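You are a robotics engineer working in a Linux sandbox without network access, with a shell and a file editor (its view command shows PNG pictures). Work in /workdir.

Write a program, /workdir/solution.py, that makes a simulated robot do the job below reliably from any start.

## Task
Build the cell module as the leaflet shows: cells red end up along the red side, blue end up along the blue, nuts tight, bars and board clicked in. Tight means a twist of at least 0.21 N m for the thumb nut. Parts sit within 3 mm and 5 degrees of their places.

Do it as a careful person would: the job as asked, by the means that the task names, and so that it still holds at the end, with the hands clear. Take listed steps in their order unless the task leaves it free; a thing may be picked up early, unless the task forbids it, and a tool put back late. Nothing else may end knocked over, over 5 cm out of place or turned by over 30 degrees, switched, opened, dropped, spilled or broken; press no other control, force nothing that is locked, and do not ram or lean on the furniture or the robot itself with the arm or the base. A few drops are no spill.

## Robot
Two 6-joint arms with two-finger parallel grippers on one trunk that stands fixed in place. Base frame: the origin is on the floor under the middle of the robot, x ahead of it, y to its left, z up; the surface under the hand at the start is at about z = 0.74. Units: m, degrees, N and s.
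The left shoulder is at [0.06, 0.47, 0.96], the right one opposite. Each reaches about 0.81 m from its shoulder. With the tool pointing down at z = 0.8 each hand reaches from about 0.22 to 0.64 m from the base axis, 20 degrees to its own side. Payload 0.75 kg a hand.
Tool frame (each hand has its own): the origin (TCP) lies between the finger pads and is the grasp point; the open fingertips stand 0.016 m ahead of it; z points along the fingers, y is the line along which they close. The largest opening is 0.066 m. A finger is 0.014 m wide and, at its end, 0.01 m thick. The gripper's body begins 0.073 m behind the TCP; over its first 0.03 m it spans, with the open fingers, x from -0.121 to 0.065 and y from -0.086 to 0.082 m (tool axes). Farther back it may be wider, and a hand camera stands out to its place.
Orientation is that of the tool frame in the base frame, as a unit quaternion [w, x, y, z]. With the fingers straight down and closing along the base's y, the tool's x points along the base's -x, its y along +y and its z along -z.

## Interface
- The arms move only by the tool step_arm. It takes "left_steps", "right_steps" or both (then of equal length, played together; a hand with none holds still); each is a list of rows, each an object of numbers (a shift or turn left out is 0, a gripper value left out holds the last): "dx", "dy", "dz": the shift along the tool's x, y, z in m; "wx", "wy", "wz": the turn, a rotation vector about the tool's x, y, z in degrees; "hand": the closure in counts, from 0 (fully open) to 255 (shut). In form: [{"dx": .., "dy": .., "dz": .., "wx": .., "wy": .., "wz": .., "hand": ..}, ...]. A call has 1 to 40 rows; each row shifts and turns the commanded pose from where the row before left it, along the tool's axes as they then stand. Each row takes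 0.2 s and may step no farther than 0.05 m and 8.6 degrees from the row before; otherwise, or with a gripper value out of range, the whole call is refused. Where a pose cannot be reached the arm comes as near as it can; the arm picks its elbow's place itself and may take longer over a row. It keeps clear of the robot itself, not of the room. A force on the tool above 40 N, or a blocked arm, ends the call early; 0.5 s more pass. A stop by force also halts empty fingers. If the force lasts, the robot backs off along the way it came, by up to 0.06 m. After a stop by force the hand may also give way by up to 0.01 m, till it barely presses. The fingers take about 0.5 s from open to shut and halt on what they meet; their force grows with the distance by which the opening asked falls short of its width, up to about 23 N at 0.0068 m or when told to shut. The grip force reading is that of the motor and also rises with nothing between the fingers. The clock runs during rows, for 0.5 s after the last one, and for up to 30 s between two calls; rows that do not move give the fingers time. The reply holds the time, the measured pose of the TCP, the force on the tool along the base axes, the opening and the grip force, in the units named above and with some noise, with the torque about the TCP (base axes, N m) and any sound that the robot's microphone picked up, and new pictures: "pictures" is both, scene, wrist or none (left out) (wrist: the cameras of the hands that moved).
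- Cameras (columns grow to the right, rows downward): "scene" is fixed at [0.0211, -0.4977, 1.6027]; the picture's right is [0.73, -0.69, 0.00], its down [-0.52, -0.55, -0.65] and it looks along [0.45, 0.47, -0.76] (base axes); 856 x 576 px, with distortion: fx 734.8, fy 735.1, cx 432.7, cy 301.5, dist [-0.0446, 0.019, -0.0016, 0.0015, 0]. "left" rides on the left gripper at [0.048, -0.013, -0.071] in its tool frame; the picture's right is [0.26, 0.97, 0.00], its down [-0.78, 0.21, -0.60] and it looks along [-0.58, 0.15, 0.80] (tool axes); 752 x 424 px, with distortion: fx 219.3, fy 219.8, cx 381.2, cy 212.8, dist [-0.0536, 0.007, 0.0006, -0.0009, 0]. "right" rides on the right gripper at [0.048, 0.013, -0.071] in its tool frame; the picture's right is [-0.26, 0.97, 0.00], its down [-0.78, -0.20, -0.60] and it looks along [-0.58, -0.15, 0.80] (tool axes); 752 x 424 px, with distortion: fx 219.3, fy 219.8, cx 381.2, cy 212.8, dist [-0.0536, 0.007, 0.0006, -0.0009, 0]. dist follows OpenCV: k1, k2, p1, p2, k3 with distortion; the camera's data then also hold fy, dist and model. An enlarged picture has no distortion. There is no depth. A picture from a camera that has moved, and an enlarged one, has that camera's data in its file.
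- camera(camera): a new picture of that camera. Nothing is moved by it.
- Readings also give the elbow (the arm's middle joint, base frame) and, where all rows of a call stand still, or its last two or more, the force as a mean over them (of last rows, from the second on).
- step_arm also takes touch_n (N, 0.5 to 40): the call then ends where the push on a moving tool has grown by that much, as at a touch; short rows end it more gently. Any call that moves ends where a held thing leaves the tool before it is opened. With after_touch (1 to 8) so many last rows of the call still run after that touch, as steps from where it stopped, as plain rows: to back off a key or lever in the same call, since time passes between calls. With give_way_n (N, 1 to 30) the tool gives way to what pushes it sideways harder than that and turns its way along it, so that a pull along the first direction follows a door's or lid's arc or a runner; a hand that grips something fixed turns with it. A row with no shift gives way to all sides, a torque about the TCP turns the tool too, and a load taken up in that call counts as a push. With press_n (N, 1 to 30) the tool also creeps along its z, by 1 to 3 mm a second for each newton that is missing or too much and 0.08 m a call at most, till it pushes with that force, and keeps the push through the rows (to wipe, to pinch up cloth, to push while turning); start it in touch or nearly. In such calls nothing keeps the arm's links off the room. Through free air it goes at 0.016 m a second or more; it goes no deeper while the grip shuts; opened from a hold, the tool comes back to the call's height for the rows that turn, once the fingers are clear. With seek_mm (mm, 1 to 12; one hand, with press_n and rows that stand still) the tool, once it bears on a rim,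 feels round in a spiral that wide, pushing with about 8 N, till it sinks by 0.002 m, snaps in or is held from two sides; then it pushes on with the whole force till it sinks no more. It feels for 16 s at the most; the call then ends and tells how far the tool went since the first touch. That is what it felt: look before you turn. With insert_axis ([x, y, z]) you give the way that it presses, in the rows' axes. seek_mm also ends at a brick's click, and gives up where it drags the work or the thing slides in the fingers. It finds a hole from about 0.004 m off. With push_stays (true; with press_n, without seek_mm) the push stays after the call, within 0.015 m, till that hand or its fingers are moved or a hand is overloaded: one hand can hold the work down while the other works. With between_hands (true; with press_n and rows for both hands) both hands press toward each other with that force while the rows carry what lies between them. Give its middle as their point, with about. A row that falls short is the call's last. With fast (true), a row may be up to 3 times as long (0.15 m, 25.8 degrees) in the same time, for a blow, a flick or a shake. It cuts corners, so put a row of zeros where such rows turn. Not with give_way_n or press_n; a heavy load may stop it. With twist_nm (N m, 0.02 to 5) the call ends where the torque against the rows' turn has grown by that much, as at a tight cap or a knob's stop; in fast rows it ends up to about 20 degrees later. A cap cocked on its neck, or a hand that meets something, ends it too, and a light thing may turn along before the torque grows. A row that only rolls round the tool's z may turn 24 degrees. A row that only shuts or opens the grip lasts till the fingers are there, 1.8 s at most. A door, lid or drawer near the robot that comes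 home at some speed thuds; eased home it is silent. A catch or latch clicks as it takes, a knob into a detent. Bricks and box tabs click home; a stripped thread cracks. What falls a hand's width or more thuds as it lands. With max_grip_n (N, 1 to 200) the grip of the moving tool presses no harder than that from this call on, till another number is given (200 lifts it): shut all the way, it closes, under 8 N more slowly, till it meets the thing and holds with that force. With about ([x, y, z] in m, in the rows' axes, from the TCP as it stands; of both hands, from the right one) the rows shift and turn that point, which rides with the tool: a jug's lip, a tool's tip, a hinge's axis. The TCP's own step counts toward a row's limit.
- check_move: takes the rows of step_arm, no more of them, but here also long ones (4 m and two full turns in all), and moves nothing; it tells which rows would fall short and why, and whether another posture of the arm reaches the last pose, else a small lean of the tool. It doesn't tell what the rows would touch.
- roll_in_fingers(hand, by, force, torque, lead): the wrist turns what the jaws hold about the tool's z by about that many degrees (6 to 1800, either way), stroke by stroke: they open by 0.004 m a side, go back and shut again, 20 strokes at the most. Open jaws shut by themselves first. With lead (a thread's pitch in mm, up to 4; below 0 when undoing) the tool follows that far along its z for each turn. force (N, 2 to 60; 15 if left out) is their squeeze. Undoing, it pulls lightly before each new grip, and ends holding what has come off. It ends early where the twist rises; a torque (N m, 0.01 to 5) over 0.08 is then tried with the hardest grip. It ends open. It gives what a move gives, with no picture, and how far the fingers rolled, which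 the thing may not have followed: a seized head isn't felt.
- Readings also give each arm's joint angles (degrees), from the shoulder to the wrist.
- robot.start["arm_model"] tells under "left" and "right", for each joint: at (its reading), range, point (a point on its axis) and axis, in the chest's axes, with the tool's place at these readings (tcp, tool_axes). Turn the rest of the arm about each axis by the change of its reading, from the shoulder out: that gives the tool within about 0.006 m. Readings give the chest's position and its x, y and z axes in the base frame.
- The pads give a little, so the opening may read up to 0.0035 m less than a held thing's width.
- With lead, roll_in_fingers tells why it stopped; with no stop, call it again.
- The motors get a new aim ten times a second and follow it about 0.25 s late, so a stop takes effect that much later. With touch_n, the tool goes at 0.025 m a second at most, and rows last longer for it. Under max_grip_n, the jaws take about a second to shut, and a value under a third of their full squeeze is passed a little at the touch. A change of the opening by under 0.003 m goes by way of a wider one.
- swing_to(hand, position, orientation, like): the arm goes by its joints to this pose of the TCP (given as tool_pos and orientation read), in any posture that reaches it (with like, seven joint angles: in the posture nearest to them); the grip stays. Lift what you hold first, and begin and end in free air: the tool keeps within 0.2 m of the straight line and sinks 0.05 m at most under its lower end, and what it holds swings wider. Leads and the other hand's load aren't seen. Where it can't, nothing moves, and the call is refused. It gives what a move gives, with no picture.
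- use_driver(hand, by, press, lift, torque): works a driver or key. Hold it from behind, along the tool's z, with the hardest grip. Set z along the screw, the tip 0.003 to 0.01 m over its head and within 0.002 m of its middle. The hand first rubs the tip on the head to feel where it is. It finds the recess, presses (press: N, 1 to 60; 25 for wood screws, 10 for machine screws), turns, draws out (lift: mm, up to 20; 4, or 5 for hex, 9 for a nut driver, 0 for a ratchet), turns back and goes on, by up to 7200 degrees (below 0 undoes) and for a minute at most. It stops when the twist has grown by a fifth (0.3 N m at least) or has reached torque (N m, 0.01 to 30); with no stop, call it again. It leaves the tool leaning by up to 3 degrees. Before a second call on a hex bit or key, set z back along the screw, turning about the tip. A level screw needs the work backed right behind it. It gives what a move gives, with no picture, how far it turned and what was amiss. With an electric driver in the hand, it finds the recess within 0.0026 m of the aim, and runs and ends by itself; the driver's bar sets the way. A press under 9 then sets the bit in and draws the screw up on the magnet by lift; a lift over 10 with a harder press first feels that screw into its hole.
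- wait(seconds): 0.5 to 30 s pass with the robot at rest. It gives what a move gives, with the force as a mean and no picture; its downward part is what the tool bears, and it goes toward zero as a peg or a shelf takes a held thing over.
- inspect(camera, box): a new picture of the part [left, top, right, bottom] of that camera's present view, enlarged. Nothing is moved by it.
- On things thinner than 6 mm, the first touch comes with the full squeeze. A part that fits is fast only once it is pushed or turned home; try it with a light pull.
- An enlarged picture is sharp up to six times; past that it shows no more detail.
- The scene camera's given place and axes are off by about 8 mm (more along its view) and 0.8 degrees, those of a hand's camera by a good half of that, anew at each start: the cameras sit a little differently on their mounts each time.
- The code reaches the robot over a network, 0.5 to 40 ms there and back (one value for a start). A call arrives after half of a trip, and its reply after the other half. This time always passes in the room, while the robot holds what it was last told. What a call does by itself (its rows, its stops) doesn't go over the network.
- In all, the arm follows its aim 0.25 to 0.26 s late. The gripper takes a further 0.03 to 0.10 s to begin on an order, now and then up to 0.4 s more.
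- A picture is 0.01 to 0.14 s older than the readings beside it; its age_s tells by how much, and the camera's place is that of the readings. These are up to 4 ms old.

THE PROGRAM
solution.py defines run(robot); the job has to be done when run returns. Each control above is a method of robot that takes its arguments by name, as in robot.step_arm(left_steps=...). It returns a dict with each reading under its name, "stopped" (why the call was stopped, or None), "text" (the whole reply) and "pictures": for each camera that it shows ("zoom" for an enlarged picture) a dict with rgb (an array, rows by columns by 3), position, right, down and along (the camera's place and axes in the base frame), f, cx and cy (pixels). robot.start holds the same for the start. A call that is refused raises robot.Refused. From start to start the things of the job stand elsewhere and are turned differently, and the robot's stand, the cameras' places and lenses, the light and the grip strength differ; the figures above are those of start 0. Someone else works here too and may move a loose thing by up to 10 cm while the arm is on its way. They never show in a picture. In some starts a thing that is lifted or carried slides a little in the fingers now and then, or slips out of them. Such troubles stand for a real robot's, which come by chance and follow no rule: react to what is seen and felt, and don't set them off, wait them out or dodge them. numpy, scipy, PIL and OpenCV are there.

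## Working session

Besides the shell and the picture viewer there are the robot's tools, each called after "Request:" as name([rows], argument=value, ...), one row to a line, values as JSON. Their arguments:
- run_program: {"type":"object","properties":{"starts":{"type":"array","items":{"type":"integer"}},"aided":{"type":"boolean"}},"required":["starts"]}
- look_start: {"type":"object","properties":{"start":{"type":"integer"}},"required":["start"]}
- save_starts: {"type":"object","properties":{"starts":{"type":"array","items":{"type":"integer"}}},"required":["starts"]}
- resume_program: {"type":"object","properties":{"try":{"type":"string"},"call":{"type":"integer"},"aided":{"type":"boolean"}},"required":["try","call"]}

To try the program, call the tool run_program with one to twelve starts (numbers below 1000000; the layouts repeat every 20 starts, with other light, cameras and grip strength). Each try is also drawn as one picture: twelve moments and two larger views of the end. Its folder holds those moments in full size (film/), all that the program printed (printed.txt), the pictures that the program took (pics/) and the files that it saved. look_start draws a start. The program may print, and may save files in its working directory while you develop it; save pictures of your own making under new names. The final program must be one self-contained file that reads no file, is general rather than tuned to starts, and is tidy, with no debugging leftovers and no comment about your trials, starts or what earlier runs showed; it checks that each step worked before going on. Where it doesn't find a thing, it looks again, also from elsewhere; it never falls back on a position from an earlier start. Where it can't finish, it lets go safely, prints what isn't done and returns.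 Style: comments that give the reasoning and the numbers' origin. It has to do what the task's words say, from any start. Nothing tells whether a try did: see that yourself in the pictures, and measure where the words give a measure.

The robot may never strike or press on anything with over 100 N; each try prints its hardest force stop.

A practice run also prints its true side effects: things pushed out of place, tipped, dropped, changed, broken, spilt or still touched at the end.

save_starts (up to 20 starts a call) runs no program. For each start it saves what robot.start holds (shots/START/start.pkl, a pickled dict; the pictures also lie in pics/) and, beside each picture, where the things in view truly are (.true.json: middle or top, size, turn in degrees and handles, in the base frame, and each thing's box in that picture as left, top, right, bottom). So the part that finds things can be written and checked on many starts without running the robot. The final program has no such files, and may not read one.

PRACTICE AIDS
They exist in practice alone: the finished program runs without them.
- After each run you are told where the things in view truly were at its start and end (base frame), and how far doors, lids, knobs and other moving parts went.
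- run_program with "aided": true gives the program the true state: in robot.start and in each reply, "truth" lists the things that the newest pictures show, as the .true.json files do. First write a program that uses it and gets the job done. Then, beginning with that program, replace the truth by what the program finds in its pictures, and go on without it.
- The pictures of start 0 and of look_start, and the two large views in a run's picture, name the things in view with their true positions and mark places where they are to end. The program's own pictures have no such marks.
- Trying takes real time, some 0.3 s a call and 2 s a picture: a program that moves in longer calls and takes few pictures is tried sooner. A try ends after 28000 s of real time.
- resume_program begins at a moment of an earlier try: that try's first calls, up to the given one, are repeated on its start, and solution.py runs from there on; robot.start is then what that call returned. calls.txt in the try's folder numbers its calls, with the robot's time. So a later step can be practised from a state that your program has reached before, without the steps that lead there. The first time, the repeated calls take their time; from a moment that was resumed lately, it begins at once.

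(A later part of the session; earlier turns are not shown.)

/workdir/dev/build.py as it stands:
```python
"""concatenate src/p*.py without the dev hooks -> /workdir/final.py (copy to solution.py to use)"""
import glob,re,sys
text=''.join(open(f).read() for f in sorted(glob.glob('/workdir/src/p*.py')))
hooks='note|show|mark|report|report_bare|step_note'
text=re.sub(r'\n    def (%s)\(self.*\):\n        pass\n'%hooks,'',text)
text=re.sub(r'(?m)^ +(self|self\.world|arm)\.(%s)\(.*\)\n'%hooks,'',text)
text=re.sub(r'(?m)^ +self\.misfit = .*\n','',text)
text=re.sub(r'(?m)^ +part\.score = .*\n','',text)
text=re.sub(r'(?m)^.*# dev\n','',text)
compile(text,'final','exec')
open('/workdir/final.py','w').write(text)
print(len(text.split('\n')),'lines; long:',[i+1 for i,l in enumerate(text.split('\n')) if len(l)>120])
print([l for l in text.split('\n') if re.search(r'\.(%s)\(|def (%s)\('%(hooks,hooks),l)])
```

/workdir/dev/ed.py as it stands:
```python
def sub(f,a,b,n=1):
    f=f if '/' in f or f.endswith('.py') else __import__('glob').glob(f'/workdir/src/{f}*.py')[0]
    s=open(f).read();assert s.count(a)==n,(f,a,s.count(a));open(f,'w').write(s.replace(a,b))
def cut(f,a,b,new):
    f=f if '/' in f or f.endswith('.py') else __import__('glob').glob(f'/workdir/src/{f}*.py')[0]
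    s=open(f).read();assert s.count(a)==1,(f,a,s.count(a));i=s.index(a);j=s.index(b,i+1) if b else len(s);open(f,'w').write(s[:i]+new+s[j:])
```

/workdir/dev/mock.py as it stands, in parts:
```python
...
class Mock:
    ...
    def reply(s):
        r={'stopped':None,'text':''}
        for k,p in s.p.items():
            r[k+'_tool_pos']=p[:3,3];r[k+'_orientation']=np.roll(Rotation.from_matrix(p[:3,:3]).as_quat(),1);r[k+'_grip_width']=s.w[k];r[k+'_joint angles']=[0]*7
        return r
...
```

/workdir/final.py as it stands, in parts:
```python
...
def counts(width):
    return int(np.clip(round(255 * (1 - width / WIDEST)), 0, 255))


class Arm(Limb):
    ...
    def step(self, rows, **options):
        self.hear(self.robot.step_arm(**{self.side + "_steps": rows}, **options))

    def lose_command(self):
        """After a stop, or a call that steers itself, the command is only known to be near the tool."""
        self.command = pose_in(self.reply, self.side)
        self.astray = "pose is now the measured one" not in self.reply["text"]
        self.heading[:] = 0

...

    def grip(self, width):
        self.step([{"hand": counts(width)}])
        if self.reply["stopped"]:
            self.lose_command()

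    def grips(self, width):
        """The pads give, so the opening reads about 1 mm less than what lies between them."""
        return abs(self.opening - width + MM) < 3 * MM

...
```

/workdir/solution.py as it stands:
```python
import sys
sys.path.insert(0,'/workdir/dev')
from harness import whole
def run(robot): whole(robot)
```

```bash
cd /workdir && sed -n 560,1100p final.py
```

```text
            return outline, np.zeros((6, 6)), np.zeros(6)
        outline.match(reach)
        for width in (0.6 * reach, 0.35 * reach, 0.25 * reach):
            miss, jacobian = outline.misses()
            w = outline.weights / (1 + np.square(miss / max(width, 0.6)))
            # Neighbouring edge points err alike, so a solid counts as 40 points at most.
            w *= 40 / max(outline.weights.sum(), 40) / max(0.15 * reach, 0.45) ** 2
            information = jacobian.T @ (jacobian * w[:, None])
            evidence = jacobian.T @ (w * miss) + information @ basis @ x
            x = np.linalg.solve(np.eye(6) + basis.T @ information @ basis, basis.T @ evidence)
            solid.pose = nudged(home, basis @ x)
    return outline, information, evidence


class Swatches:
    """Some visible points well inside each colour of a solid and of the table round it."""

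    def __init__(self, solid, others, eye, count, ground=True):
        rng = np.random.default_rng(0)
        edges = solid.shape.points[solid.shape.tints != HIDDEN]
        near = apply(solid.pose, edges[rng.integers(len(edges), size=400)])
        rays = unit(near + rng.normal(0, 5 * MM, near.shape) - eye)
        depth, colour = first_hits([solid], eye, rays)
        keep = (first_hits(others, eye, rays)[0] >= depth) & (colour != HIDDEN) & (ground | (colour != WOOD))
        depth = np.where(colour == WOOD, norm(near - eye, axis=1), depth)
        points, colour = (eye + rays * depth[:, None])[keep], colour[keep]
        # The vivid colours come in stripes only 3 mm wide; the others leave more room.
        margin = np.where((colour >= RED) & (colour <= PAD), 0.7 * MM, 1.6 * MM)
        steep = np.zeros(len(points), bool)
        for step in (1, 1, 1), (1, -1, -1), (-1, 1, -1), (-1, -1, 1):
            depth, beside = first_hits([solid], eye, unit(points + np.outer(margin, step) - eye))
            colour[beside != colour] = HIDDEN
            steep |= (beside != WOOD) & (np.abs(depth - norm(points - eye, axis=1)) > 4 * margin)
        groups = [np.flatnonzero(colour == c)[:count] for c in range(HIDDEN) if (colour == c).sum() > 2]
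        k = np.concatenate(groups + [np.zeros(0, int)])
        self.points, self.colours, self.grazed = points[k], colour[k], steep[k]
        member = self.colours[:, None] == np.unique(self.colours)
        self.means = member / np.maximum(member.sum(0), 1)

    def score(self, rates):
        """Every colour has to be there, so their shares count by their geometric mean."""
        return np.exp(np.log(rates @ self.means + 0.02).sum(-1) / max(self.means.shape[1], 2))

    def merit(self, view):
        """The score over the points that a picture shows; grazed ones may mirror the table, and can be left out."""
        rates, shown, merits = view.rate(self.points, self.colours, 1), view.sees(self.points), []
        for counted in (shown, shown & ~self.grazed):
            weights = self.means * counted[:, None]
            weights = weights[:, np.count_nonzero(weights, axis=0) > 2]
            merits += [np.exp(np.log(rates @ weights / weights.sum(0) + 0.02).mean())] if weights.size else []
        return max(merits, default=0.5)


def align(view, solid, basis, others):
    """Rough search by colour, for errors too large for the edges: it draws nudges from the doubt,
    keeps the best, and draws again round them. Returns the best in units of the basis."""
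    rng = np.random.default_rng(0)
    mean, width = np.zeros(6), np.eye(6) * 1.2
    reach = (norm(basis[:3]) + solid.shape.radius * norm(basis[3:])) * view.scale(solid.middle)
    if reach < 3:
        return mean
    swatches = Swatches(solid, others, view.eye, 30)
    arms = (swatches.points - solid.pose[:3, 3]).T
    for blur, draws in ((4, int(np.clip(reach ** 2, 1500, 30000))), (2, 500), (1, 400), (1, 300))[int(reach < 10):]:
        x = mean + rng.normal(size=(draws, 6)) @ width.T
        d = x @ basis.T
        moved = (Rotation.from_rotvec(d[:, 3:]).as_matrix() @ arms).transpose(0, 2, 1)
        score = swatches.score(view.rate(moved + solid.pose[:3, 3] + d[:, None, :3], swatches.colours, blur))
        best = x[np.argsort(0.006 * np.square(x).sum(1) - score)[:16]]
        mean = best[:4].mean(0) if blur < 4 else best[0]
        width = root(np.cov(best.T) * 0.7 + np.eye(6) * (blur / reach) ** 2)
    return mean


# ---------------------------------------------------------------- the arms' geometry

# Read off robot.start["arm_model"]: each joint's axis, and its place in the frame of the one before.
AXES = (2, 1, 1, 2, 1, 2)
LINKS = ((0, 0, 0), (0, 0, 0), (0.05955, 0, 0.3), (0, 0, 0.2), (0, 0, 0.1), (0, 0, 0.1047))
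HAND = 0.095
UPPER_ARM, FOREARM, WRIST_TO_TCP = np.hypot(0.05955, 0.3), 0.3, 0.1047 + HAND
ELBOW_CRANK = np.arctan2(0.05955, 0.3)
DOWN = np.diag([-1.0, 1.0, -1.0])
# The largest opening and the corners of the gripper's body are the task's figures.
WIDEST = 0.066
HAND_BODY = list(itertools.product((-0.121, 0.065), (-0.086, 0.082), (-0.073, -0.2)))
# The fingertips' middle lies this far towards the camera from the tool's axis, as the pictures show.
FINGER_X = 3.4 * MM


def frames(q):
    """The frames of the six joints and of the tool, from the shoulder."""
    m, out = np.eye(4), []
    for angle, axis, link in zip(q, AXES, LINKS):
        m = m @ pose(turn(angle * EYE[axis]), link)
        out.append(m)
    return out + [m @ shift(z=HAND)]


def angles(tool):
    """The joint angles, elbow up, for tool poses given from the shoulder; nan beyond reach."""
    x, y, z = np.moveaxis(tool[..., :3, 3] - WRIST_TO_TCP * tool[..., :3, 2], -1, 0)
    cosine = (x * x + y * y + z * z - UPPER_ARM ** 2 - FOREARM ** 2) / (2 * UPPER_ARM * FOREARM)
    bend, swing = np.arccos(np.where(np.abs(cosine) <= 1, cosine, np.nan)), np.arctan2(y, x)
    lift = np.arctan2(np.hypot(x, y), z) - np.arctan2(FOREARM * np.sin(bend), UPPER_ARM + FOREARM * cosine)
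    sin, cos = np.sin(lift + bend), np.cos(lift + bend)
    forearm = np.stack([cos * np.cos(swing), cos * np.sin(swing), -sin, -np.sin(swing), np.cos(swing), 0 * sin,
                        sin * np.cos(swing), sin * np.sin(swing), cos], -1)
    w = forearm.reshape(forearm.shape[:-1] + (3, 3)) @ tool[..., :3, :3]
    return np.stack([swing, lift - ELBOW_CRANK, bend + ELBOW_CRANK, np.arctan2(w[..., 1, 2], w[..., 0, 2]),
                     np.arccos(np.clip(w[..., 2, 2], -1, 1)), np.arctan2(w[..., 2, 1], -w[..., 2, 0])], -1)


def jacobian(links, point):
    """The nudge at a point of the hand for a turn of each joint."""
    axes = np.array([m[:3, axis] for m, axis in zip(links, AXES)])
    return np.c_[np.cross(axes, point - np.array([m[:3, 3] for m in links[:6]])), axes].T


def finger_hulls(opening, margin):
    """Corners of convex pieces that cover the fingers: each a wedge with a knuckle on the camera's side."""
    hulls = []
    for side in SIDES:
        hulls.append([(FINGER_X + s * (5 * MM + margin + 0.23 * back), side * (opening / 2 + y), 0.016 - back)
                      for back in (-1.5 * margin, 0.075) for s in SIDES
                      for y in (-0.75 * margin, MM + margin + 0.45 * max(back, 0))])
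        hulls.append([(FINGER_X + x + margin, side * (opening / 2 + y), z) for y in (-0.5 * margin, 0.036)
                      for x, z in ((0.019, -0.028), (0.027, -0.04), (0.028, -0.06), (0, -0.07), (-0.03, -0.06))])
    return hulls


class FingerOutline(Outline):
    """The edges near the open fingertips that the hand's own camera sees against the table. The wedges'
    slopes are measured in its pictures; nothing else can come between them and the lens."""

    def __init__(self, view, solid, _):
        self.view, self.solid = view, solid
        back, across = np.linspace(2, 24, 12), np.linspace(-3.5, 3.5, 8)
        half = WIDEST / 2 / MM
        lines = []
        for side in SIDES:
            lines += [(np.c_[-5 - 0.21 * back, side * half + 0 * back, 15 - back], (-1, -side, 0)),
                      (np.c_[5 + 0.21 * back, side * (half + 1 + 0.39 * back), 15 - back], (1, side, 0.5)),
                      (np.c_[across, side * half + 0 * across, 15 + 0 * across], (0, -side, 0.3))]
        lines = [(line * MM + (FINGER_X, 0, 0), np.array(outward) * MM) for line, outward in lines]
        normals = []
        for line, outward in lines:
            begin, end, out = view.project(apply(solid.pose, [line[0], line[-1], line[0] + outward]))
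            normal = unit(end - begin)[::-1] * [1, -1]
            normals += [normal * np.sign(normal @ (out - begin))] * len(line)
        self.points, self.normals = np.concatenate([line for line, _ in lines]), np.array(normals)
        self.colours = np.tile([BLACK, WOOD], (len(normals), 1))


# ---------------------------------------------------------------- the map

class Body:
    """Anything that the map places: a pose in its parent's frame, with slots for that pose's error."""

    def __init__(self, parent, local):
        self.parent, self.local, self.slots = parent, local, None

    @property
    def pose(self):
        return self.local if self.parent is None else self.parent.pose @ self.local

    def correct(self, error):
        self.local = nudged(self.local, error)

    def leverage(self):
        """The nudge of this body for an error in each slot of the map."""
        rows, axes = np.zeros((6, Map.SLOTS)), EYE
        if self.parent is not None:
            above = self.parent.pose
            rows, axes = carry(self.pose[:3, 3] - above[:3, 3]) @ self.parent.leverage(), above[:3, :3]
        rows[:, self.slots] = both(axes)
        return rows


class Chain(Body):
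    """An arm. Its tool is not where the motors say: each joint is off by a fixed angle and by one
    that grows with the load on it, and the shoulder stands a little shifted and tilted."""

    # The task gives 2 to 6 degrees for the sum of them at the tool.
    DOUBT = spread(*[1.3 * DEG] * 3, *[2.5 * DEG] * 3, *[6 * MM] * 3, *[0.7 * DEG] * 2, 0.02, 0.02, 0.1, 0.1)

    def __init__(self, shoulder):
        super().__init__(None, np.eye(4))
        self.shoulder, self.errors, self.q = shoulder, np.zeros(15), np.zeros(6)

    def foot(self):
        return pose(turn([*self.errors[9:11], 0]), self.shoulder + self.errors[6:9])

    @staticmethod
    def load(q):
        """The lever of the hand's weight about the four joints that can bear it."""
        links = frames(q)
        return jacobian(links, apply(links[5], (-0.015, 0, 0)))[2, 1:5]

    def offsets(self, q):
        return self.errors[:6] + np.r_[0, self.errors[11:] * self.load(q), 0]

    def tool_at(self, q):
        return self.foot() @ frames(q + self.offsets(q))[-1]

    def angles_for(self, tool):
        q = angles(inv(self.foot()) @ tool)
        return None if np.isnan(q).any() else q - self.offsets(q - self.errors[:6])

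    def place(self, q):
        self.q, self.local = q, self.tool_at(q)

    def correct(self, error):
        self.errors = self.errors + error
        self.place(self.q)

    def leverage(self):
        foot, point = self.foot(), self.local[:3, 3]
        joints = jacobian([foot @ m for m in frames(self.q + self.offsets(self.q))], point)
        rows = np.zeros((6, Map.SLOTS))
        rows[:, self.slots] = np.c_[joints, carry(point - foot[:3, 3])[:, :5], joints[:, 1:5] * self.load(self.q)]
        return rows


class Part(Body, Solid):
    def __init__(self, kind, where):
        super().__init__(None, where)
        self.kind, self.sightings = kind, 0

    @property
    def shape(self):
        return shape_of(self.kind, self.pose)

    @property
    def base(self):
        """A seated top hides the holder, and stands in for it."""
        return self.parent if self.kind == "top" and isinstance(self.parent, Part) else self

    def snapshot(self):
        return Solid(self.shape, self.pose)


def flat_doubt(sideways, turned):
    """The doubt of a part that rests on something level."""
    return spread(sideways, sideways, 0.2 * MM, 0.1 * DEG, 0.1 * DEG, turned)


# The doubt of a first guess at a part in one of its rests, and at one that may lie at any slant.
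LEVEL, SLANTED = flat_doubt(5 * MM, 4 * DEG), spread(5 * MM, 5 * MM, 8 * MM, *[10 * DEG] * 3)
# How far two pictures of one part disagree on its place, since the arm has moved in between.
BETWEEN_VIEWS = spread(*[1.2 * MM] * 3, *[0.5 * DEG] * 3)
UNSEEN, GONE, DOUBTFUL, THERE = range(4)


@functools.cache
def ways_to_lie(kind):
    """The rests of a kind, and after them slants some 22 degrees apart, for a part that leans on something."""
    ways, around = list(RESTS[kind]), 2 * np.pi if kind == "top" else np.pi
    for tilt in np.linspace(0, np.pi, 9):
        count = 1 if kind in ROUND else int(np.sin(tilt) * around / (22 * DEG)) + 1
        for side in np.arange(count) * around / count:
            rest = pose(rx(tilt) @ rz(side))
            solid = Solid(shape_of(kind, rest), shift(z=-apply(rest, SHAPES[kind].points)[:, 2].min()) @ rest)
            seen = Swatches(solid, [], solid.middle + 0.4 * UP, 40)
            colour = max((colour for _, colour, _ in RESTS[kind]), key=list(seen.colours).count)
            points = apply(inv(solid.pose), seen.points[seen.colours == colour]) / MM
            if len(points):
                ways.append((solid.pose, colour, points[norm(points - points.mean(0), axis=1).argmin()]))
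    return ways


class Map:
    """One Kalman filter over both arms' errors, the cameras' mounts and the poses of all parts,
    so that every picture both calibrates the arm and places the parts that it shows."""

    # 27 unknowns for each arm and 6 for each of 19 things, with room for a few guesses on trial.
    SLOTS = 240
    # The corners (x, y) of the part of the table that is searched: its near edge, and a little over arm's length.
    AREA = np.array([[0.2, -0.64], [0.84, 0.64]])

    def __init__(self):
        self.doubt = np.zeros((self.SLOTS, self.SLOTS))
        self.bodies, self.suspects, self.templates, self.verdicts = [], [], {}, {}
        # The kinds of which a part has been dropped or can't be found, and may lie anyhow.
        self.tumbled, self.lost = set(), []

    def add(self, body, doubt):
        taken = [slot for b in self.bodies for slot in b.slots]
        body.slots = np.setdiff1d(np.arange(self.SLOTS), taken)[:len(doubt)]
        self.bodies.append(body)
        self.loosen(body, doubt, keep=0)
        return body

    def remove(self, body):
        self.bodies.remove(body)

    def forget(self, part):
        """Drop a part that isn't where it was; that place remains the first one to search."""
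        part.local, part.parent = part.pose, None
        self.lost.append(part)
        self.remove(part)

    def loosen(self, body, doubt, keep=1.0):
        """Add to a body's doubt, keeping only a share of its old errors."""
        self.doubt[body.slots] *= keep
        self.doubt[:, body.slots] *= keep
        self.doubt[np.ix_(body.slots, body.slots)] += doubt

    def attach(self, part, parent, local, doubt):
        part.parent, part.local = parent, local
        self.loosen(part, doubt, keep=0)

    def parts(self, kind=None):
        found = [b for b in self.bodies if isinstance(b, Part) and kind in (None, b.kind) and b not in self.suspects]
        return sorted(found, key=lambda part: list(SHAPES).index(part.kind))

    def solids(self, but=()):
        return [part.snapshot() for part in self.parts() if part not in but]

    def between(self, body, camera):
        """Leverage on the pose of a body as a camera sees it."""
        return body.leverage() - carry(body.pose[:3, 3] - camera.pose[:3, 3]) @ camera.leverage()

    def surprise(self, rows, information, evidence):
        """The square of how many spreads the map would have to move for this evidence."""
        doubt = rows @ self.doubt @ rows.T
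        pull = np.linalg.solve(np.eye(len(rows)) + information @ doubt, evidence)
        return pull @ doubt @ pull

    def absorb(self, rows, information, evidence):
        """The filter's update, in a form that allows for directions about which a picture tells nothing."""
        cross = self.doubt @ rows.T
        gain = cross @ inv(np.eye(len(rows)) + information @ rows @ cross)
        error = gain @ evidence
        self.doubt -= gain @ information @ cross.T
        self.doubt = (self.doubt + self.doubt.T) / 2
        for body in self.bodies:
            body.correct(error[body.slots])

    def locate(self, view, part, new=False, strict=False):
        """Fit one part to the picture and learn from it, if enough of its edges and colours agree.
        Says whether it is THERE, GONE, DOUBTFUL or, with too little of it in view, UNSEEN."""
        solid, rows = part.snapshot(), self.between(part, view.camera)
        others = view.backdrop or self.solids(but=[part])
        if view.scale(solid.middle) > 1.4 / MM:
            solid.shape = CLOSE_UPS.get(part.kind, part.shape)
        marks = apply(solid.pose, solid.shape.points[solid.shape.tints != HIDDEN][::3])
        screens = [p for p in self.parts() if p is not part and p.kind not in HOUSINGS]
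        clear = first_hits(screens, view.eye, unit(marks - view.eye))[0] > norm(marks - view.eye, axis=1)
        shown = (view.sees(marks) & clear).mean()
        if shown < (0.15 if not new else 0.6 if solid.shape.radius > 0.08 else 0.75):
            return UNSEEN
        doubt = rows @ self.doubt @ rows.T + spread(*[0.5 * MM] * 3, *[0.3 * DEG] * 3)
        outline, information, evidence, shifted = self.best_fit(view, part, solid.shape, doubt, others)
        if len(outline.points) < FEWEST_EDGES:
            return UNSEEN
        solid = outline.solid
        if new and any(p.distance(solid.middle[None])[0] < 4 * MM for p in screens):
            return UNSEEN
        agreement, merit = outline.agreement(), Swatches(solid, others, view.eye, 30).merit(view)
        # A part in its place agrees in some 0.8 of its edges and colours, and a wrong fit in under half.
        # The less was known of its place, the more a chance fit has to be guarded against.
        strict = strict or new or self.uncertainty(view, part) > 0.012
        # A cell is often first seen among others, which spoils its colours; other parts lie on bare table.
        needed = 0.68 if new and part.kind != "cell" else 0.55 if strict else 0.35
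        # Held up in the air, the strip mirrors the room, so its edges alone have to tell.
        if view.backdrop and part.kind == "strip" and agreement > 0.75:
            needed = 0
        if agreement + max(merit - 0.75, 0) < (0.75 if strict else 0.6) or merit < needed:
            return UNSEEN if shown < 0.5 else GONE if agreement < 0.35 and merit < 0.4 else DOUBTFUL
        # The shapes are right to about 0.15 mm, which limits how well their size tells their distance.
        ray = solid.middle - view.eye
        blur = spread(*[0.1 * MM] * 3, *[0.15 * MM / solid.shape.radius] * 3)
        blur[:3, :3] += np.outer(ray, ray) * (0.2 * MM / solid.shape.radius) ** 2
        softer = inv(np.eye(6) + information @ blur)
        information, evidence = softer @ information, softer @ evidence
        # A first guess at a part's place, or a place that it has left (by five spreads), says nothing
        # about the arm; nor does the leaflet, whose print and lean are known only roughly.
        if part.kind == "leaflet":
            self.loosen(part, flat_doubt(0.01, 3 * DEG), keep=0)
            rows = part.leverage()
        elif part.base.parent is None and (new or shifted or self.surprise(rows, information, evidence) > 25):
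            self.loosen(part.base, flat_doubt(0.02, 10 * DEG))
        self.absorb(rows, information, evidence)
        view.pose, part.sightings = view.camera.pose, part.sightings + 1
        return THERE

    @staticmethod
    def best_fit(view, part, shape, doubt, others):
        """A long part's long edges fit anywhere along it, and a row of like features fits one place along;
        so where the first fit leaves doubt, shifts along the part are tried as well. Also tells if one won."""
        best = outline, *_ = *fit(view, Solid(shape, part.pose), doubt, others), False
        if part.kind not in LONG or part.base.parent is not None or outline.agreement() < 0.3:
            return best
        slips = [s * PITCHES[part.kind] for s in SIDES if part.kind in PITCHES and outline.agreement() < 0.95]
        if outline.crosswise.sum() > 5 and outline.agreement(outline.crosswise) < 0.4:
            slips += [s * slip * MM for slip in range(5, 31, 5) for s in SIDES]
        needed = outline.agreement() + (0.05 if part.kind in PITCHES else 0.12)
        for along in map(shift, slips):
            rival, information, evidence = fit(view, Solid(shape, part.pose @ along), doubt + flat_doubt(2 * MM, 0),
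                                               others, guess=outline.solid.pose @ along)
            if (len(rival.points) > 0.7 * len(outline.points) and rival.agreement() > needed
                    and rival.crosswise.sum() > 5 and rival.agreement(rival.crosswise) > 0.6):
                best = rival, information, evidence + information @ gap(part.pose @ along, part.pose), True
                needed = rival.agreement()
        return best

    def seek(self, view, part, slide):
        """Look for a member of the module up to about twice slide from where the map has it, and
        take the rest of the module along. Returns whether it was found."""
        base, basis = part.base, root(flat_doubt(slide, 5 * slide))
        home, x = base.local, align(view, part.snapshot(), basis, self.solids(but=[part]))
        base.local = nudged(part.pose, basis @ x) @ inv(part.pose) @ home
        self.loosen(base, flat_doubt(9 * MM, 3 * DEG))
        found = self.locate(view, part) == THERE
        if not found:
            base.local = home
        return found

    def bare(self, view, solid):
        """Whether the picture shows nothing but table where a solid would stand, and 10 mm round it."""
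        steps = np.arange(-0.1, 0.1, 3 * MM)
        points = np.stack(np.meshgrid(solid.middle[0] + steps, solid.middle[1] + steps, TABLE), -1).reshape(-1, 3)
        points = points[solid.distance(points) < 0.01]
        hidden = first_hits(self.solids(), view.eye, unit(points - view.eye))[0] < np.inf
        points = points[view.sees(points) & ~hidden]
        share = (view.rate(points, WOOD, 2) > 0.25).mean() if len(points) else 1
        return share > 0.75

    def uncertainty(self, view, part):
        """The spread of a part's place on the table, as the camera sees it."""
        rows = self.between(part, view.camera)[:2]
        return np.sqrt(np.trace(rows @ self.doubt @ rows.T))

    def template(self, kind, way, towards):
        """Swatches of a resting part, for the nearest of a few directions from which it may be seen."""
        key = (kind, way, *towards)
        if key not in self.templates:
            rest = ways_to_lie(kind)[way][0]
            solid = Solid(shape_of(kind, rest), rest)
            eye = solid.middle + 0.4 * rz(towards[0] * 30 * DEG) @ ry(towards[1] * 15 * DEG) @ UP
            # A cell may stand in the rack, and the board in its stand, which hide their feet.
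            housed = way == 0 and kind in ("cell", "board")
            cover = [Solid(COLLAR, shift())] if housed else []
            self.templates[key] = Swatches(solid, cover, eye, 36 if kind == "rack" else 16, ground=not housed)
        return self.templates[key]

    def guesses(self, view, kind, way=0, near=None):
        """Scores and poses, the best first, at which the picture has the colours of a part that the map lacks."""
        rest, colour, key = ways_to_lie(kind)[way]
        key, slanted = apply(rest, np.array(key) * MM), way >= len(RESTS[kind])
        upright = kind in ROUND and abs(rest[2, 2]) > 0.99
        step = (8 if kind == "rack" else 2 if upright else 4) * MM
        spots = np.stack(np.meshgrid(*(np.arange(a, b, step) for a, b in self.AREA.T), TABLE + key[2]), -1)
        spots = spots[view.sees(spots) & (near is None or norm((spots - near)[..., :2], axis=-1) < 0.07)]
        if slanted:
            spots = np.concatenate([spots, self.piled(spots)])
        blur = min(step, 3 * MM) * 0.8 * view.f / (view.eye[2] - TABLE)
        spots = spots[view.rate(spots, colour, blur) > 0.45]
        depth, behind = first_hits(self.solids(), view.eye, unit(spots - view.eye))
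        spots = spots[(depth > norm(spots - view.eye, axis=1) + 4 * MM) & (behind != colour) & (behind != HIDDEN)]
        to = unit(view.eye - spots)
        bins = np.rint(np.c_[np.arctan2(to[:, 1], to[:, 0]) / (30 * DEG), np.arccos(to[:, 2]) / (15 * DEG)])
        found = []
        for azimuth, slant in np.unique(bins, axis=0):
            here = spots[(bins == (azimuth, slant)).all(1)]
            for yaw in np.arange(0, 360, 360 if upright else 12 if slanted else 6):
                swatches, axes = self.template(kind, way, (round(azimuth - yaw / 30) % 12, slant)), rz(yaw * DEG)
                if colour not in swatches.colours:
                    continue
                points = here[:, None] + (swatches.points - key) @ axes.T
                rates = view.rate(points, swatches.colours, blur)
                # A slanted part leans on another, so round it may be anything but its own colour.
                if slanted:
                    rates = np.where(swatches.colours == WOOD, 1 - view.rate(points, colour, 1), rates)
                scores = swatches.score(rates)
                found += [(scores[i], pose(axes, here[i] - axes @ key) @ rest)
                          for i in np.argsort(-scores)[:400 if upright else 4] if scores[i] > 0.45]
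        kept, known = [], [part for part in self.parts() if part.kind not in HOUSINGS]
        for score, where in sorted(found, key=first, reverse=True):
            middle = apply(where, SHAPES[kind].middle)
            if all(norm(middle - other) > 0.018 or where[:3, 2] @ axis < 0 for other, axis in kept):
                kept.append((middle, where[:3, 2]))
                where = where if slanted else self.raised(kind, where, view)
                if all(part.distance(apply(where, [SHAPES[kind].middle]))[0] > 4 * MM for part in known):
                    yield score, where

    def piled(self, spots):
        """Those of the spots that have a part under them, raised by its height there."""
        sky = np.array([0.5, 0, 50.0])
        rays = unit(spots - sky)
        depth = first_hits([p for p in self.parts() if p.kind != "leaflet"], sky, rays)[0]
        under = depth < np.inf
        return spots[under] + np.outer(sky[2] + rays[under, 2] * depth[under] - TABLE, UP)

    def judge(self, views, kind, where, doubt):
        """Fit a guess to each picture in turn, and then to each again. Returns how well its edges and
        colours then agree on average (2 at best), and where it has got to."""
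        others, scores, slanted = self.solids(), [], doubt is SLANTED
        for view in views * min(len(views), 2):
            solid = Solid(shape_of(kind, where), where)
            outline, information, evidence = fit(view, solid, doubt + BETWEEN_VIEWS, others)
            softer = inv(np.eye(6) + information @ BETWEEN_VIEWS)
            doubt = doubt @ inv(np.eye(6) + softer @ information @ doubt)
            where = nudged(where, doubt @ softer @ evidence)
            shown = len(outline.points) >= FEWEST_EDGES
            scores.append(outline.agreement() + Swatches(solid, others, view.eye, 30).merit(view) if shown else 1.1)
        solid = Solid(solid.shape, where)
        sunk = max(TABLE - 4 * MM - apply(where, solid.shape.points)[:, 2].min(), 0)
        # A fit may slide onto a part that the map has already, or into the rack.
        buried = any(other.distance(solid.middle[None])[0] < MM for other in others)
        # What seems to lean on the leaflet is printed on it.
        buried |= slanted and clearance(solid, self.parts("leaflet")) < 0.01
        # A slant is freer to fit than a rest, and unlikely with nothing to lean on, or upside down.
        handicap = slanted * (0.05 + 15 * clearance(solid, others) + 0.3 * (where[2, 2] < -0.9))
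        return np.mean(scores[-len(views):]) - 40 * sunk - buried - handicap, where

    def best_guess(self, views, kind, near=None):
        """Score, pose and doubt of the likeliest way for a part to lie that may lie anyhow. Guesses are
        short-listed by their colours, then by their edges in one picture, and last by all the pictures."""
        rests, best = len(RESTS[kind]), (0, None, None)
        for ways, doubt in ((range(rests), LEVEL), (range(rests, len(ways_to_lie(kind))), SLANTED)):
            for view in views if best[0] < 1.8 else ():
                listed = [guess for way in ways for guess in itertools.islice(self.guesses(view, kind, way, near), 3)]
                for pictures, count in (([view], 20), ([view] + [v for v in views if v is not view], 3))[:len(views)]:
                    listed = sorted(listed, key=first, reverse=True)[:count]
                    listed = [self.judge(pictures, kind, where, doubt) for _, where in listed]
                best = max([best] + [(score, where, doubt) for score, where in listed], key=first)
        return best

    def enter(self, view, kind, where, doubt):
        """Add a part that was placed through a camera, and so shares that camera's errors on the table."""
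        part = self.add(Part(kind, where), doubt)
        ray = where[:3, 3] - view.eye
        onto = np.zeros((6, 6))
        onto[:3, :3], onto[5, 5] = EYE - np.outer(ray, UP) / ray[2], 1
        self.derive(part, onto @ carry(ray) @ view.camera.leverage(), doubt)
        return part

    def discover(self, view, kind, unsettled):
        """Add the parts of this kind that the picture shows as they are laid out, and that the map lacks."""
```

```bash
cd /workdir && cat > /tmp/e.py <<'EOF'
from ed import *
sub('p7','''    def grip(self, width):
        self.step([{"hand": counts(width)}])
        if self.reply["stopped"]:
            self.lose_command()
''','''    def grip(self, width):
        """A stop by force halts the fingers as well, so the order is then given once more."""
        for _ in range(2):
            self.step([{"hand": counts(width)}])
            if not self.reply["stopped"]:
                return
            self.lose_command()
''')
EOF
PYTHONPATH=dev python /tmp/e.py && python dev/build.py && python dev/unused.py; sed -n 1100,1560p final.py
```

```text
2559 lines; long: []
[]
unused def run
        """Add the parts of this kind that the picture shows as they are laid out, and that the map lacks."""
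        failures = 0
        for _, where in self.guesses(view, kind):
            middle = apply(where, [SHAPES[kind].middle])
            if any(p.distance(middle)[0] < (0.04 if p in unsettled else 4 * MM) for p in self.parts(kind)
                   if kind not in HOUSINGS):
                continue
            new = [self.enter(view, kind, where, LEVEL)]
            if kind == "board" and self.lacks("stand"):
                new.append(self.add(Part("stand", shift(z=-6 * MM)), flat_doubt(MM, DEG)))
                new[1].parent = new[0]
            if self.locate(view, new[0], new=True) == THERE:
                for stand in new[1:]:
                    self.rebase(stand, None)
            else:
                failures += 1
                for part in new:
                    self.remove(part)
            if failures == 5 or not self.lacks(kind):
                break

    def lacks(self, kind):
        return COUNTS[kind] - len(self.parts(kind))

    def rebase(self, part, parent):
        """Let a part ride with another parent, staying where it is and as well known as it is."""
        rows, where = part.leverage(), part.pose
        if parent is not None:
            rows = both(parent.pose[:3, :3].T) @ self.between(part, parent)
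            where = inv(parent.pose) @ where
        part.parent, part.local = parent, where
        self.derive(part, rows, 0)

    def derive(self, part, rows, own):
        """Set a part's errors to follow from the map's by these rows, with a doubt of its own on top."""
        cross = rows @ self.doubt
        self.doubt[part.slots], self.doubt[:, part.slots] = cross, cross.T
        self.doubt[np.ix_(part.slots, part.slots)] = own + cross @ rows.T

    def raised(self, kind, where, view):
        """A cell that stands in the rack stands on its floor."""
        for rack in self.parts("rack") if kind == "cell" else ():
            if rack.distance(where[None, :3, 3])[0] < 2 * MM:
                ray = apply(where, (0, 0, CELL_LENGTH)) - view.eye
                return shift(*ray * RACK_FLOOR / ray[2]) @ where
        return where

    def study(self, view):
        """Check the known parts against a picture, large and unlike ones first, drop the loose ones
        that are gone, and add new ones."""
        self.verdicts = verdicts = {}
        tried = {}
        for part in 2 * self.parts():
            unsure = self.uncertainty(view, part)
            # While the camera is unsure by a good part of the cells' spacing, one could pass for another.
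            vague = unsure > 0.012 and part.kind in ("cell", "stand")
            if not (vague or verdicts.get(part) == THERE or unsure > 0.6 * tried.get(part, np.inf)):
                verdicts[part], tried[part] = self.locate(view, part), unsure
        known = self.parts()
        unsettled = [part for part in known if self.uncertainty(view, part) > 0.008]
        # A part that doesn't fit stands aside, so that it can be found anew if it was shifted or misread.
        self.suspects = [part for part in known if verdicts.get(part) in (GONE, DOUBTFUL) and part.parent is None
                         and not any(other.parent is part for other in known)
                         and (part.kind not in ROUND or part not in unsettled)][:8]
        for kind in RESTS:
            if self.lacks(kind) and kind not in self.tumbled:
                self.discover(view, kind, unsettled)
            # The parts that are printed on the leaflet must not be taken for real ones.
            if kind == "leaflet" and self.lacks(kind):
                self.suspects = [part for part in self.suspects if part.kind != kind]
        new = [part for part in self.parts() if part not in known]
        while self.suspects:
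            part = self.suspects.pop()
            replaced = any(p.kind == part.kind and norm(p.middle - part.middle) < 0.02 for p in new)
            if replaced or self.lacks(part.kind) < 0:
                self.remove(part)
            elif verdicts[part] == GONE and part not in unsettled:
                self.forget(part)


# ---------------------------------------------------------------- an arm as the map knows it

def pose_in(reply, side):
    return pose(Rotation.from_quat(np.roll(reply[side + "_orientation"], -1)).as_matrix(), reply[side + "_tool_pos"])


def camera_in(picture):
    axes = np.array([picture[k] for k in ("right", "down", "along")]).T
    return pose(Rotation.from_matrix(axes).as_matrix(), picture["position"])


class Limb:
    """Where an arm's tool and camera truly are, and what its camera shows."""

    # What the arm's model leaves unexplained; it changes as the posture does.
    SLACK = spread(*[0.6 * MM] * 3, *[0.15 * DEG] * 3)

    def __init__(self, start, world, side):
        self.world, self.side, self.other, self.offering = world, side, None, False
        self.shoulder = np.add(start["chest position"], start["arm_model"][side]["point"][1])
        self.outward = np.sign(self.shoulder[1])
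        self.chain = world.add(Chain(self.shoulder), Chain.DOUBT)
        self.tool = world.add(Body(self.chain, np.eye(4)), self.SLACK)
        self.mount = inv(pose_in(start, side)) @ camera_in(start["pictures"][side])
        # The task gives a good half of 8 mm and 0.8 degrees for a hand camera's mount.
        self.camera = world.add(Body(self.tool, self.mount), spread(*[4 * MM] * 3, *[0.4 * DEG] * 3))
        self.opening, self.wood = start[side + "_grip_width"], np.array([190, 172, 145], np.float32)
        self.follow(pose_in(start, side))

    def follow(self, reading):
        """Take over a tool pose as the motors read it."""
        q = angles(shift(*-self.shoulder) @ reading)
        keep = 0.95 * np.exp(-norm(q - self.chain.q) / 0.8)
        self.chain.place(q)
        self.tool.local = nudged(np.eye(4), keep * gap(self.tool.local, np.eye(4)))
        self.world.loosen(self.tool, (1 - keep ** 2) * self.SLACK, keep)

    def view_of(self, picture):
        """A picture of this hand's camera, placed by the readings that came with it."""
        self.follow(camera_in(picture) @ inv(self.mount))
        view = View(picture, self.camera)
        self.hide_hands(view)
        self.wood = view.balance(self.wood)
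        return view

    def hide_hands(self, view):
        view.free[:] = 1
        # The fingers are black, and lie so near the lens that their hulls cover much more than they do.
        dark = cv2.morphologyEx(np.uint8((view.rgb < 0.42 * self.wood).all(2)), cv2.MORPH_OPEN, np.ones((5, 5)))
        for hull in finger_hulls(self.opening, 2 * MM):
            view.mask(apply(self.tool.pose, hull), cv2.dilate(dark, np.ones((9, 9))) > 0)
        # A hand that offers a cell lies behind it, and is as dull in colour as the room.
        if self.other.offering:
            view.backdrop = [Solid(BACKDROP, view.pose @ shift(z=view.depth(self.other.tool.pose[:3, 3]) + 0.05))]
        for hull in finger_hulls(self.other.opening, 2 * MM) + [HAND_BODY] * (not self.other.offering):
            corners = apply(self.other.tool.pose, hull)
            if view.depth(corners).min() > 0.01:
                view.mask(corners)

    def find_mount(self, view):
        """Learn how the camera sits on the hand from where it sees the open fingertips."""
        view.free[:] = 1
        rows = self.world.between(self.tool, self.camera)
        doubt = rows @ self.world.doubt @ rows.T
        solid = Solid(None, self.tool.pose)
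        outline, information, evidence = fit(view, solid, doubt, [], FingerOutline)
        if outline.agreement() > 0.6:
            softer = inv(np.eye(6) + information @ spread(*[0.4 * MM] * 3, *[2 * DEG] * 3))
            self.world.absorb(rows, softer @ information, softer @ evidence)
            view.pose = self.camera.pose
        self.hide_hands(view)


# ---------------------------------------------------------------- moving an arm

# The TCP's height for long moves: a cell in the fingers then clears the finished module by 0.02 m.
TRAVEL = TABLE + 0.21
# The part of a hand camera's picture that looks between and past the fingers.
BOX = [150, 0, 610, 259]
# What step_arm takes in one call.
MOST_ROWS = 40


class Trouble(Exception):
    """A step didn't go as planned; the caller may try again."""


def blend(a, b, t):
    return nudged(a, t * gap(b, a))


def hand_pose(place, azimuth, tilt=0.0, roll=0.0):
    """The tool pointing down at a place, its tip swung out towards the azimuth by the tilt."""
    return pose(rz(azimuth) @ ry(-tilt) @ DOWN @ rz(roll), place)


def lowest(tools):
    """How far down the hand and a cell in its fingers reach, for each tool pose."""
    return (tools[..., 2, :3] @ np.array(HAND_BODY + [(0, 0, 0.065)]).T).min(-1) + tools[..., 2, 3]


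def counts(width):
    return int(np.clip(round(255 * (1 - width / WIDEST)), 0, 255))


class Arm(Limb):
    """Moves the true tool, allowing for the arm's errors and for its joints' friction."""

    # A moving joint trails its command by a bias and a friction band. These first guesses come
    # from stepping each joint to and fro; every move then refines them.
    BIAS = np.array([0, -0.4, -0.1, 0, 0.15, -0.05]) * DEG
    BAND = np.array([0.15, 0.7, 0.55, 0.25, 0.3, 0.28]) * DEG
    # N m per radian, from the torque that the readings show for a joint's lag.
    STIFFNESS = np.array([43, 265, 227, 10, 37, 10.4])
    # Joint ranges from arm_model with a reserve; the elbow is kept off its stretch, where it is vague.
    LOWEST = np.array([-165, -95, 26, -160, 12, -165]) * DEG
    HIGHEST = np.array([165, 68.5, 170, 160, 121, 165]) * DEG

    def __init__(self, robot, world, side):
        super().__init__(robot.start, world, side)
        self.robot, self.reply = robot, robot.start
        self.command, self.astray = pose_in(robot.start, side), True
        self.friction = np.c_[self.BIAS, self.BAND]
        self.friction_doubt = np.tile(spread(0.3 * DEG, 0.1 * DEG), (6, 1, 1))
        self.heading = np.zeros(6)
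        self.held, self.grasp, self.parked, self.snaps = None, None, False, 0
        self.mishaps, self.fumbled = [], False

    def strain(self, tools):
        """For true tool poses, a cost that grows as the elbow nears its stretch and the other joints
        their limits; inf beyond them. Poses like one at which something went wrong cost more."""
        q = angles(inv(self.chain.foot()) @ tools) - self.chain.errors[:6]
        room = np.minimum(q - self.LOWEST, self.HIGHEST - q) / DEG
        cost = np.square(np.maximum(1 - room / [20, 12, 25, 40, 20, 20], 0)) @ [1, 1, 3, 2, 2, 1]
        for mishap in self.mishaps:
            parallel = (tools[..., :3, :3] * mishap[:3, :3]).sum((-1, -2)) > 1 + 2 * np.cos(25 * DEG)
            cost += 4 * (parallel & (norm(tools[..., :2, 3] - mishap[:2, 3], axis=-1) < 0.02))
        return np.where((room > 0).all(-1), cost + 0.1 * q[..., 5] ** 2, np.inf)

    def solve(self, tool):
        q = self.chain.angles_for(tool @ inv(self.tool.local))
        if q is None:
            raise Trouble(f"the {self.side} arm can't reach a pose on its way")
        return q

    def commanded(self):
        q = angles(shift(*-self.shoulder) @ self.command)
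        return self.chain.q if np.isnan(q).any() else q

    def listen(self, reply):
        """A catch snaps as it takes and pops as it comes undone; the count tells how many hold."""
        heard = " ".join(re.findall(r"heard:.*", reply["text"]))
        self.snaps += heard.count("snap") - heard.count("pop")
        return reply

    def hear(self, reply):
        self.reply = self.listen(reply)
        for arm in (self, self.other):
            arm.opening = reply[arm.side + "_grip_width"]
            arm.follow(pose_in(reply, arm.side))
        return reply

    def step(self, rows, **options):
        self.hear(self.robot.step_arm(**{self.side + "_steps": rows}, **options))

    def lose_command(self):
        """After a stop, or a call that steers itself, the command is only known to be near the tool."""
        self.command = pose_in(self.reply, self.side)
        self.astray = "pose is now the measured one" not in self.reply["text"]
        self.heading[:] = 0

    def send(self, commands, hand=None):
        """Play a list of joint commands as rows."""
        rows = []
        for q in commands:
            target = shift(*self.shoulder) @ frames(q)[-1]
            step = gap(target, self.command)
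            # A row may go 0.05 m and 8.6 degrees.
            for left in range(int(max(norm(step[:3]) / 0.048, norm(step[3:]) / (8.3 * DEG))) + 1, 0, -1):
                then = blend(self.command, target, 1 / left)
                row = gap(inv(self.command) @ then, np.eye(4)) / [1, 1, 1, DEG, DEG, DEG]
                rows.append(dict(zip(("dx", "dy", "dz", "wx", "wy", "wz"), row.tolist())))
                self.command = then
        if hand is not None:
            rows[0]["hand"] = counts(hand)
        for k in range(0, len(rows), MOST_ROWS):
            self.step(rows[k:k + MOST_ROWS])
            if self.reply["stopped"]:
                self.lose_command()
                raise Trouble(f"the {self.side} arm was stopped: {self.reply['stopped']}")
            if self.held and self.empty():
                raise Trouble(f"the {self.held.kind} slipped out of the {self.side} hand")

    def trace(self, path, hand=None, free=True):
        """Go through joint readings, leading each joint by its friction in the way that it turns."""
        begin = before = self.chain.q
        lead, commands = self.commanded() - before, []
        for q in path:
            turning = np.abs(q - before) > 0.04 * DEG
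            self.heading = np.where(turning, np.sign(q - before), self.heading)
            lead = np.where(turning, self.friction[:, 0] + self.friction[:, 1] * self.heading, lead)
            before = np.where(turning, q, before)
            commands.append(before + lead)
        self.send(commands, hand)
        if free:
            self.learn_friction(np.abs(before - begin) > 0, norm(before - begin))

    def learn_friction(self, turned, travel):
        """A small Kalman filter for each joint; the bias drifts as the posture, and with it the load, changes."""
        trail = self.commanded() - self.chain.q
        self.friction_doubt[:, 0, 0] += (0.05 * DEG) ** 2 + (0.005 * travel) ** 2
        for j in np.flatnonzero(turned):
            row, doubt = np.array([1, self.heading[j]]), self.friction_doubt[j]
            gain = doubt @ row / (row @ doubt @ row + (0.15 * DEG) ** 2)
            self.friction[j] += gain * np.clip(trail[j] - row @ self.friction[j], -DEG, DEG)
            doubt -= np.outer(gain, row @ doubt)

    @staticmethod
    def eased(step, pace):
        """Fractions of a way at pace metres (or 200 times as many degrees) a row, slow at both ends."""
        rows = int(1.25 * max(norm(step[:3]) / pace, norm(step[3:]) / (200 * pace * DEG))) + 1
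        speed = np.minimum(np.minimum(np.arange(rows), np.arange(rows)[::-1]) + 1, 3)
        return np.cumsum(speed) / speed.sum()

    def glide(self, target, pace=0.015, hand=None, free=True):
        """A straight move of the true tool."""
        here = self.tool.pose
        self.trace([self.solve(blend(here, target, t)) for t in self.eased(gap(target, here), pace)], hand, free)

    def regain_command(self):
        """swing_to is the one call that sets the command outright; it needs free air."""
        if self.astray:
            here = self.reply
            self.command = pose_in(here, self.side)
            self.hear(self.robot.swing_to(hand=self.side, position=here[self.side + "_tool_pos"],
                                          orientation=here[self.side + "_orientation"],
                                          like=here[self.side + "_joint angles"]))
            self.astray = False

    def swing(self, target, hand=None):
        """A long move by the joints, which neither dips below its ends nor bulges towards the leaflet."""
        self.regain_command()
        begin, end = self.chain.q, self.solve(target)
        swept = max(np.abs(end - begin).max(), norm(gap(target, self.tool.pose)[3:]))
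        floor = min(lowest(self.tool.pose), lowest(target), TABLE + 0.16)
        front = max(self.tool.pose[0, 3], target[0, 3], 0.62)
        path = []
        for t in self.eased(np.r_[0.5 * norm((end - begin)[:3]), 0, 0, swept], 0.035):
            q = begin + t * (end - begin)
            tool = self.chain.tool_at(q)
            kept = self.chain.angles_for(shift(min(front - tool[0, 3], 0), 0, max(floor - lowest(tool), 0)) @ tool)
            path.append(q if kept is None or t > 0.999 else kept)
        self.trace(path, hand)

    def lifted(self, tool, rise):
        """The pose so much higher, its tip swung outwards as far as reaching it takes."""
        tool = shift(z=rise) @ tool
        sideways = unit(np.cross(tool[:3, 3] - self.shoulder, UP))
        for swung in np.arange(0, 40, 2) * DEG:
            for back in (0, 0.02, 0.04) if swung > 30 * DEG else (0,):
                there = nudged(tool, np.r_[back * np.cross(sideways, UP), swung * sideways])
                if self.strain(there) < np.inf:
                    return there
        return tool

    def rise(self):
        """Straight up to the height for long moves."""
        if self.tool.pose[2, 3] < TRAVEL - 0.02:
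            if self.astray:
                self.glide(self.lifted(self.tool.pose, 0.035), pace=0.008, free=False)
                self.regain_command()
            self.descend(self.tool.pose, TRAVEL - self.tool.pose[2, 3], 0, pace=0.02)

    def descend(self, base, to, start, pace=0.012, hand=None):
        """Go straight down or up over a pose, between two heights above it."""
        shares = self.eased(np.r_[to - start, np.zeros(5)], pace)
        offset = gap(self.tool.pose, self.lifted(base, start))
        self.trace([self.solve(nudged(self.lifted(base, start + t * (to - start)), offset * max(1 - 2 * t, 0)))
                    for t in shares], hand)

    def travel(self, base, to, hand=None):
        """Over everything on the table to a height above a pose."""
        self.other.park()
        self.rise()
        top = max(TRAVEL - base[2, 3], to)
        self.parked = False
        self.swing(self.lifted(base, top), hand)
        if top > to:
            self.descend(base, to, top, pace=0.02)

    def park(self):
        """Out of the other arm's way and view, high in front of this arm's shoulder."""
        if not self.parked:
            self.rise()
            self.swing(hand_pose((0.27, 0.42 * self.outward, TABLE + 0.28), -0.2 * self.outward))
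            self.parked = True

    def grip(self, width):
        """A stop by force halts the fingers as well, so the order is then given once more."""
        for _ in range(2):
            self.step([{"hand": counts(width)}])
            if not self.reply["stopped"]:
                return
            self.lose_command()

    def grips(self, width):
        """The pads give, so the opening reads about 1 mm less than what lies between them."""
        return abs(self.opening - width + MM) < 3 * MM

    def empty(self):
        return self.opening < 2 * MM

    def slid(self, since=None):
        """Whether the held part has slid by a third of the pads' length, or swung, from its grasp or a later pose."""
        moved = self.held.local @ (self.grasp.local if since is None else inv(since))
        return norm(apply(moved, PINCH) - PINCH) > 7 * MM or norm(turn_of(moved[:3, :3])) > 12 * DEG

    def height_over(self, base):
        return self.tool.pose[2, 3] - base[2, 3]

    def push(self, base, force):
        """Press the fingertips straight down, over a pose. The joints are springs, so each is
        commanded on by its share of the torque; a lower pose alone would also shove sideways."""
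        links = [self.chain.foot() @ m for m in frames(self.chain.q + self.chain.offsets(self.chain.q))]
        give = -force * jacobian(links, apply(self.tool.pose, PINCH))[2] / self.STIFFNESS
        self.heading = np.where(np.abs(give) > 0.1 * DEG, np.sign(give), self.heading)
        lead = self.friction[:, 0] + self.friction[:, 1] * self.heading
        end = self.solve(shift(z=self.height_over(base)) @ base) + lead + give
        self.send(np.linspace(self.commanded(), end, 2 + int(force / 2.5))[1:])

    def relax(self):
        """Take the tension out of the joints, so that the hand stays put when the fingers open."""
        self.heading[:] = 0
        self.send([self.chain.q + self.friction[:, 0]])

    def sink(self, base, force, rim=0.0):
        """Lower the tool towards a pose in short steps, till something snaps in, or it bears on something
        and a push takes it no farther; nothing is expected above the rim. The force reading is mostly
        friction, so the touch is told by the tool's falling behind. Returns its height over the pose."""
        goal, snaps = self.height_over(base), self.snaps
        for _ in range(30):
            goal -= 3 * MM
            self.trace([self.solve(shift(z=goal) @ base)], free=goal > rim + 3 * MM)
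            height = self.height_over(base)
            if height - goal > 3 * MM:
                for share in np.linspace(0, force, 2 + int(force / 7))[1:]:
                    if self.snaps <= snaps and self.height_over(base) > height - 2.5 * MM:
                        self.push(base, share)
                goal = self.height_over(base)
                if goal > height - 2.5 * MM:
                    break
            if self.snaps > snaps or height < -8 * MM:
                break
        return self.height_over(base)

    def roll(self, angle, pace, twist=None):
        """Turn the wrist alone, at pace a row, till the torque against it has grown by twist.
        Returns whether it was stopped."""
        count = int(abs(angle) / pace) + 1
        rows = [{"wz": angle / count / DEG}] * count
        for k in range(0, count, MOST_ROWS):
            self.step(rows[k:k + MOST_ROWS], **{"twist_nm": twist} if twist else {})
            if self.reply["stopped"]:
                self.lose_command()
                return True
            self.command = self.command @ pose(rz(angle / count * len(rows[k:k + MOST_ROWS])))
        return False

    def twist(self):
        """The torque that the wrist's motor puts out, clockwise as the tool looks."""
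        return -np.dot(self.reply[self.side + "_ft_torque"], pose_in(self.reply, self.side)[:3, 2])

    def view(self):
        return self.view_of(self.listen(self.robot.inspect(camera=self.side, box=BOX))["pictures"]["zoom"])

    def viewpoint(self, spot, distance, roll):
        """The least tilted tool pose from which the camera has the spot in the middle of what it sees
        past the fingers, or None."""
        back = shift(*-apply(self.mount, distance * unit(np.array([0, -0.42, 1]))))
        for tilt in np.arange(-10, 50, 5) * DEG:
            tool = hand_pose(spot, np.arctan2(*(spot - self.shoulder)[1::-1]), tilt, roll) @ back
```

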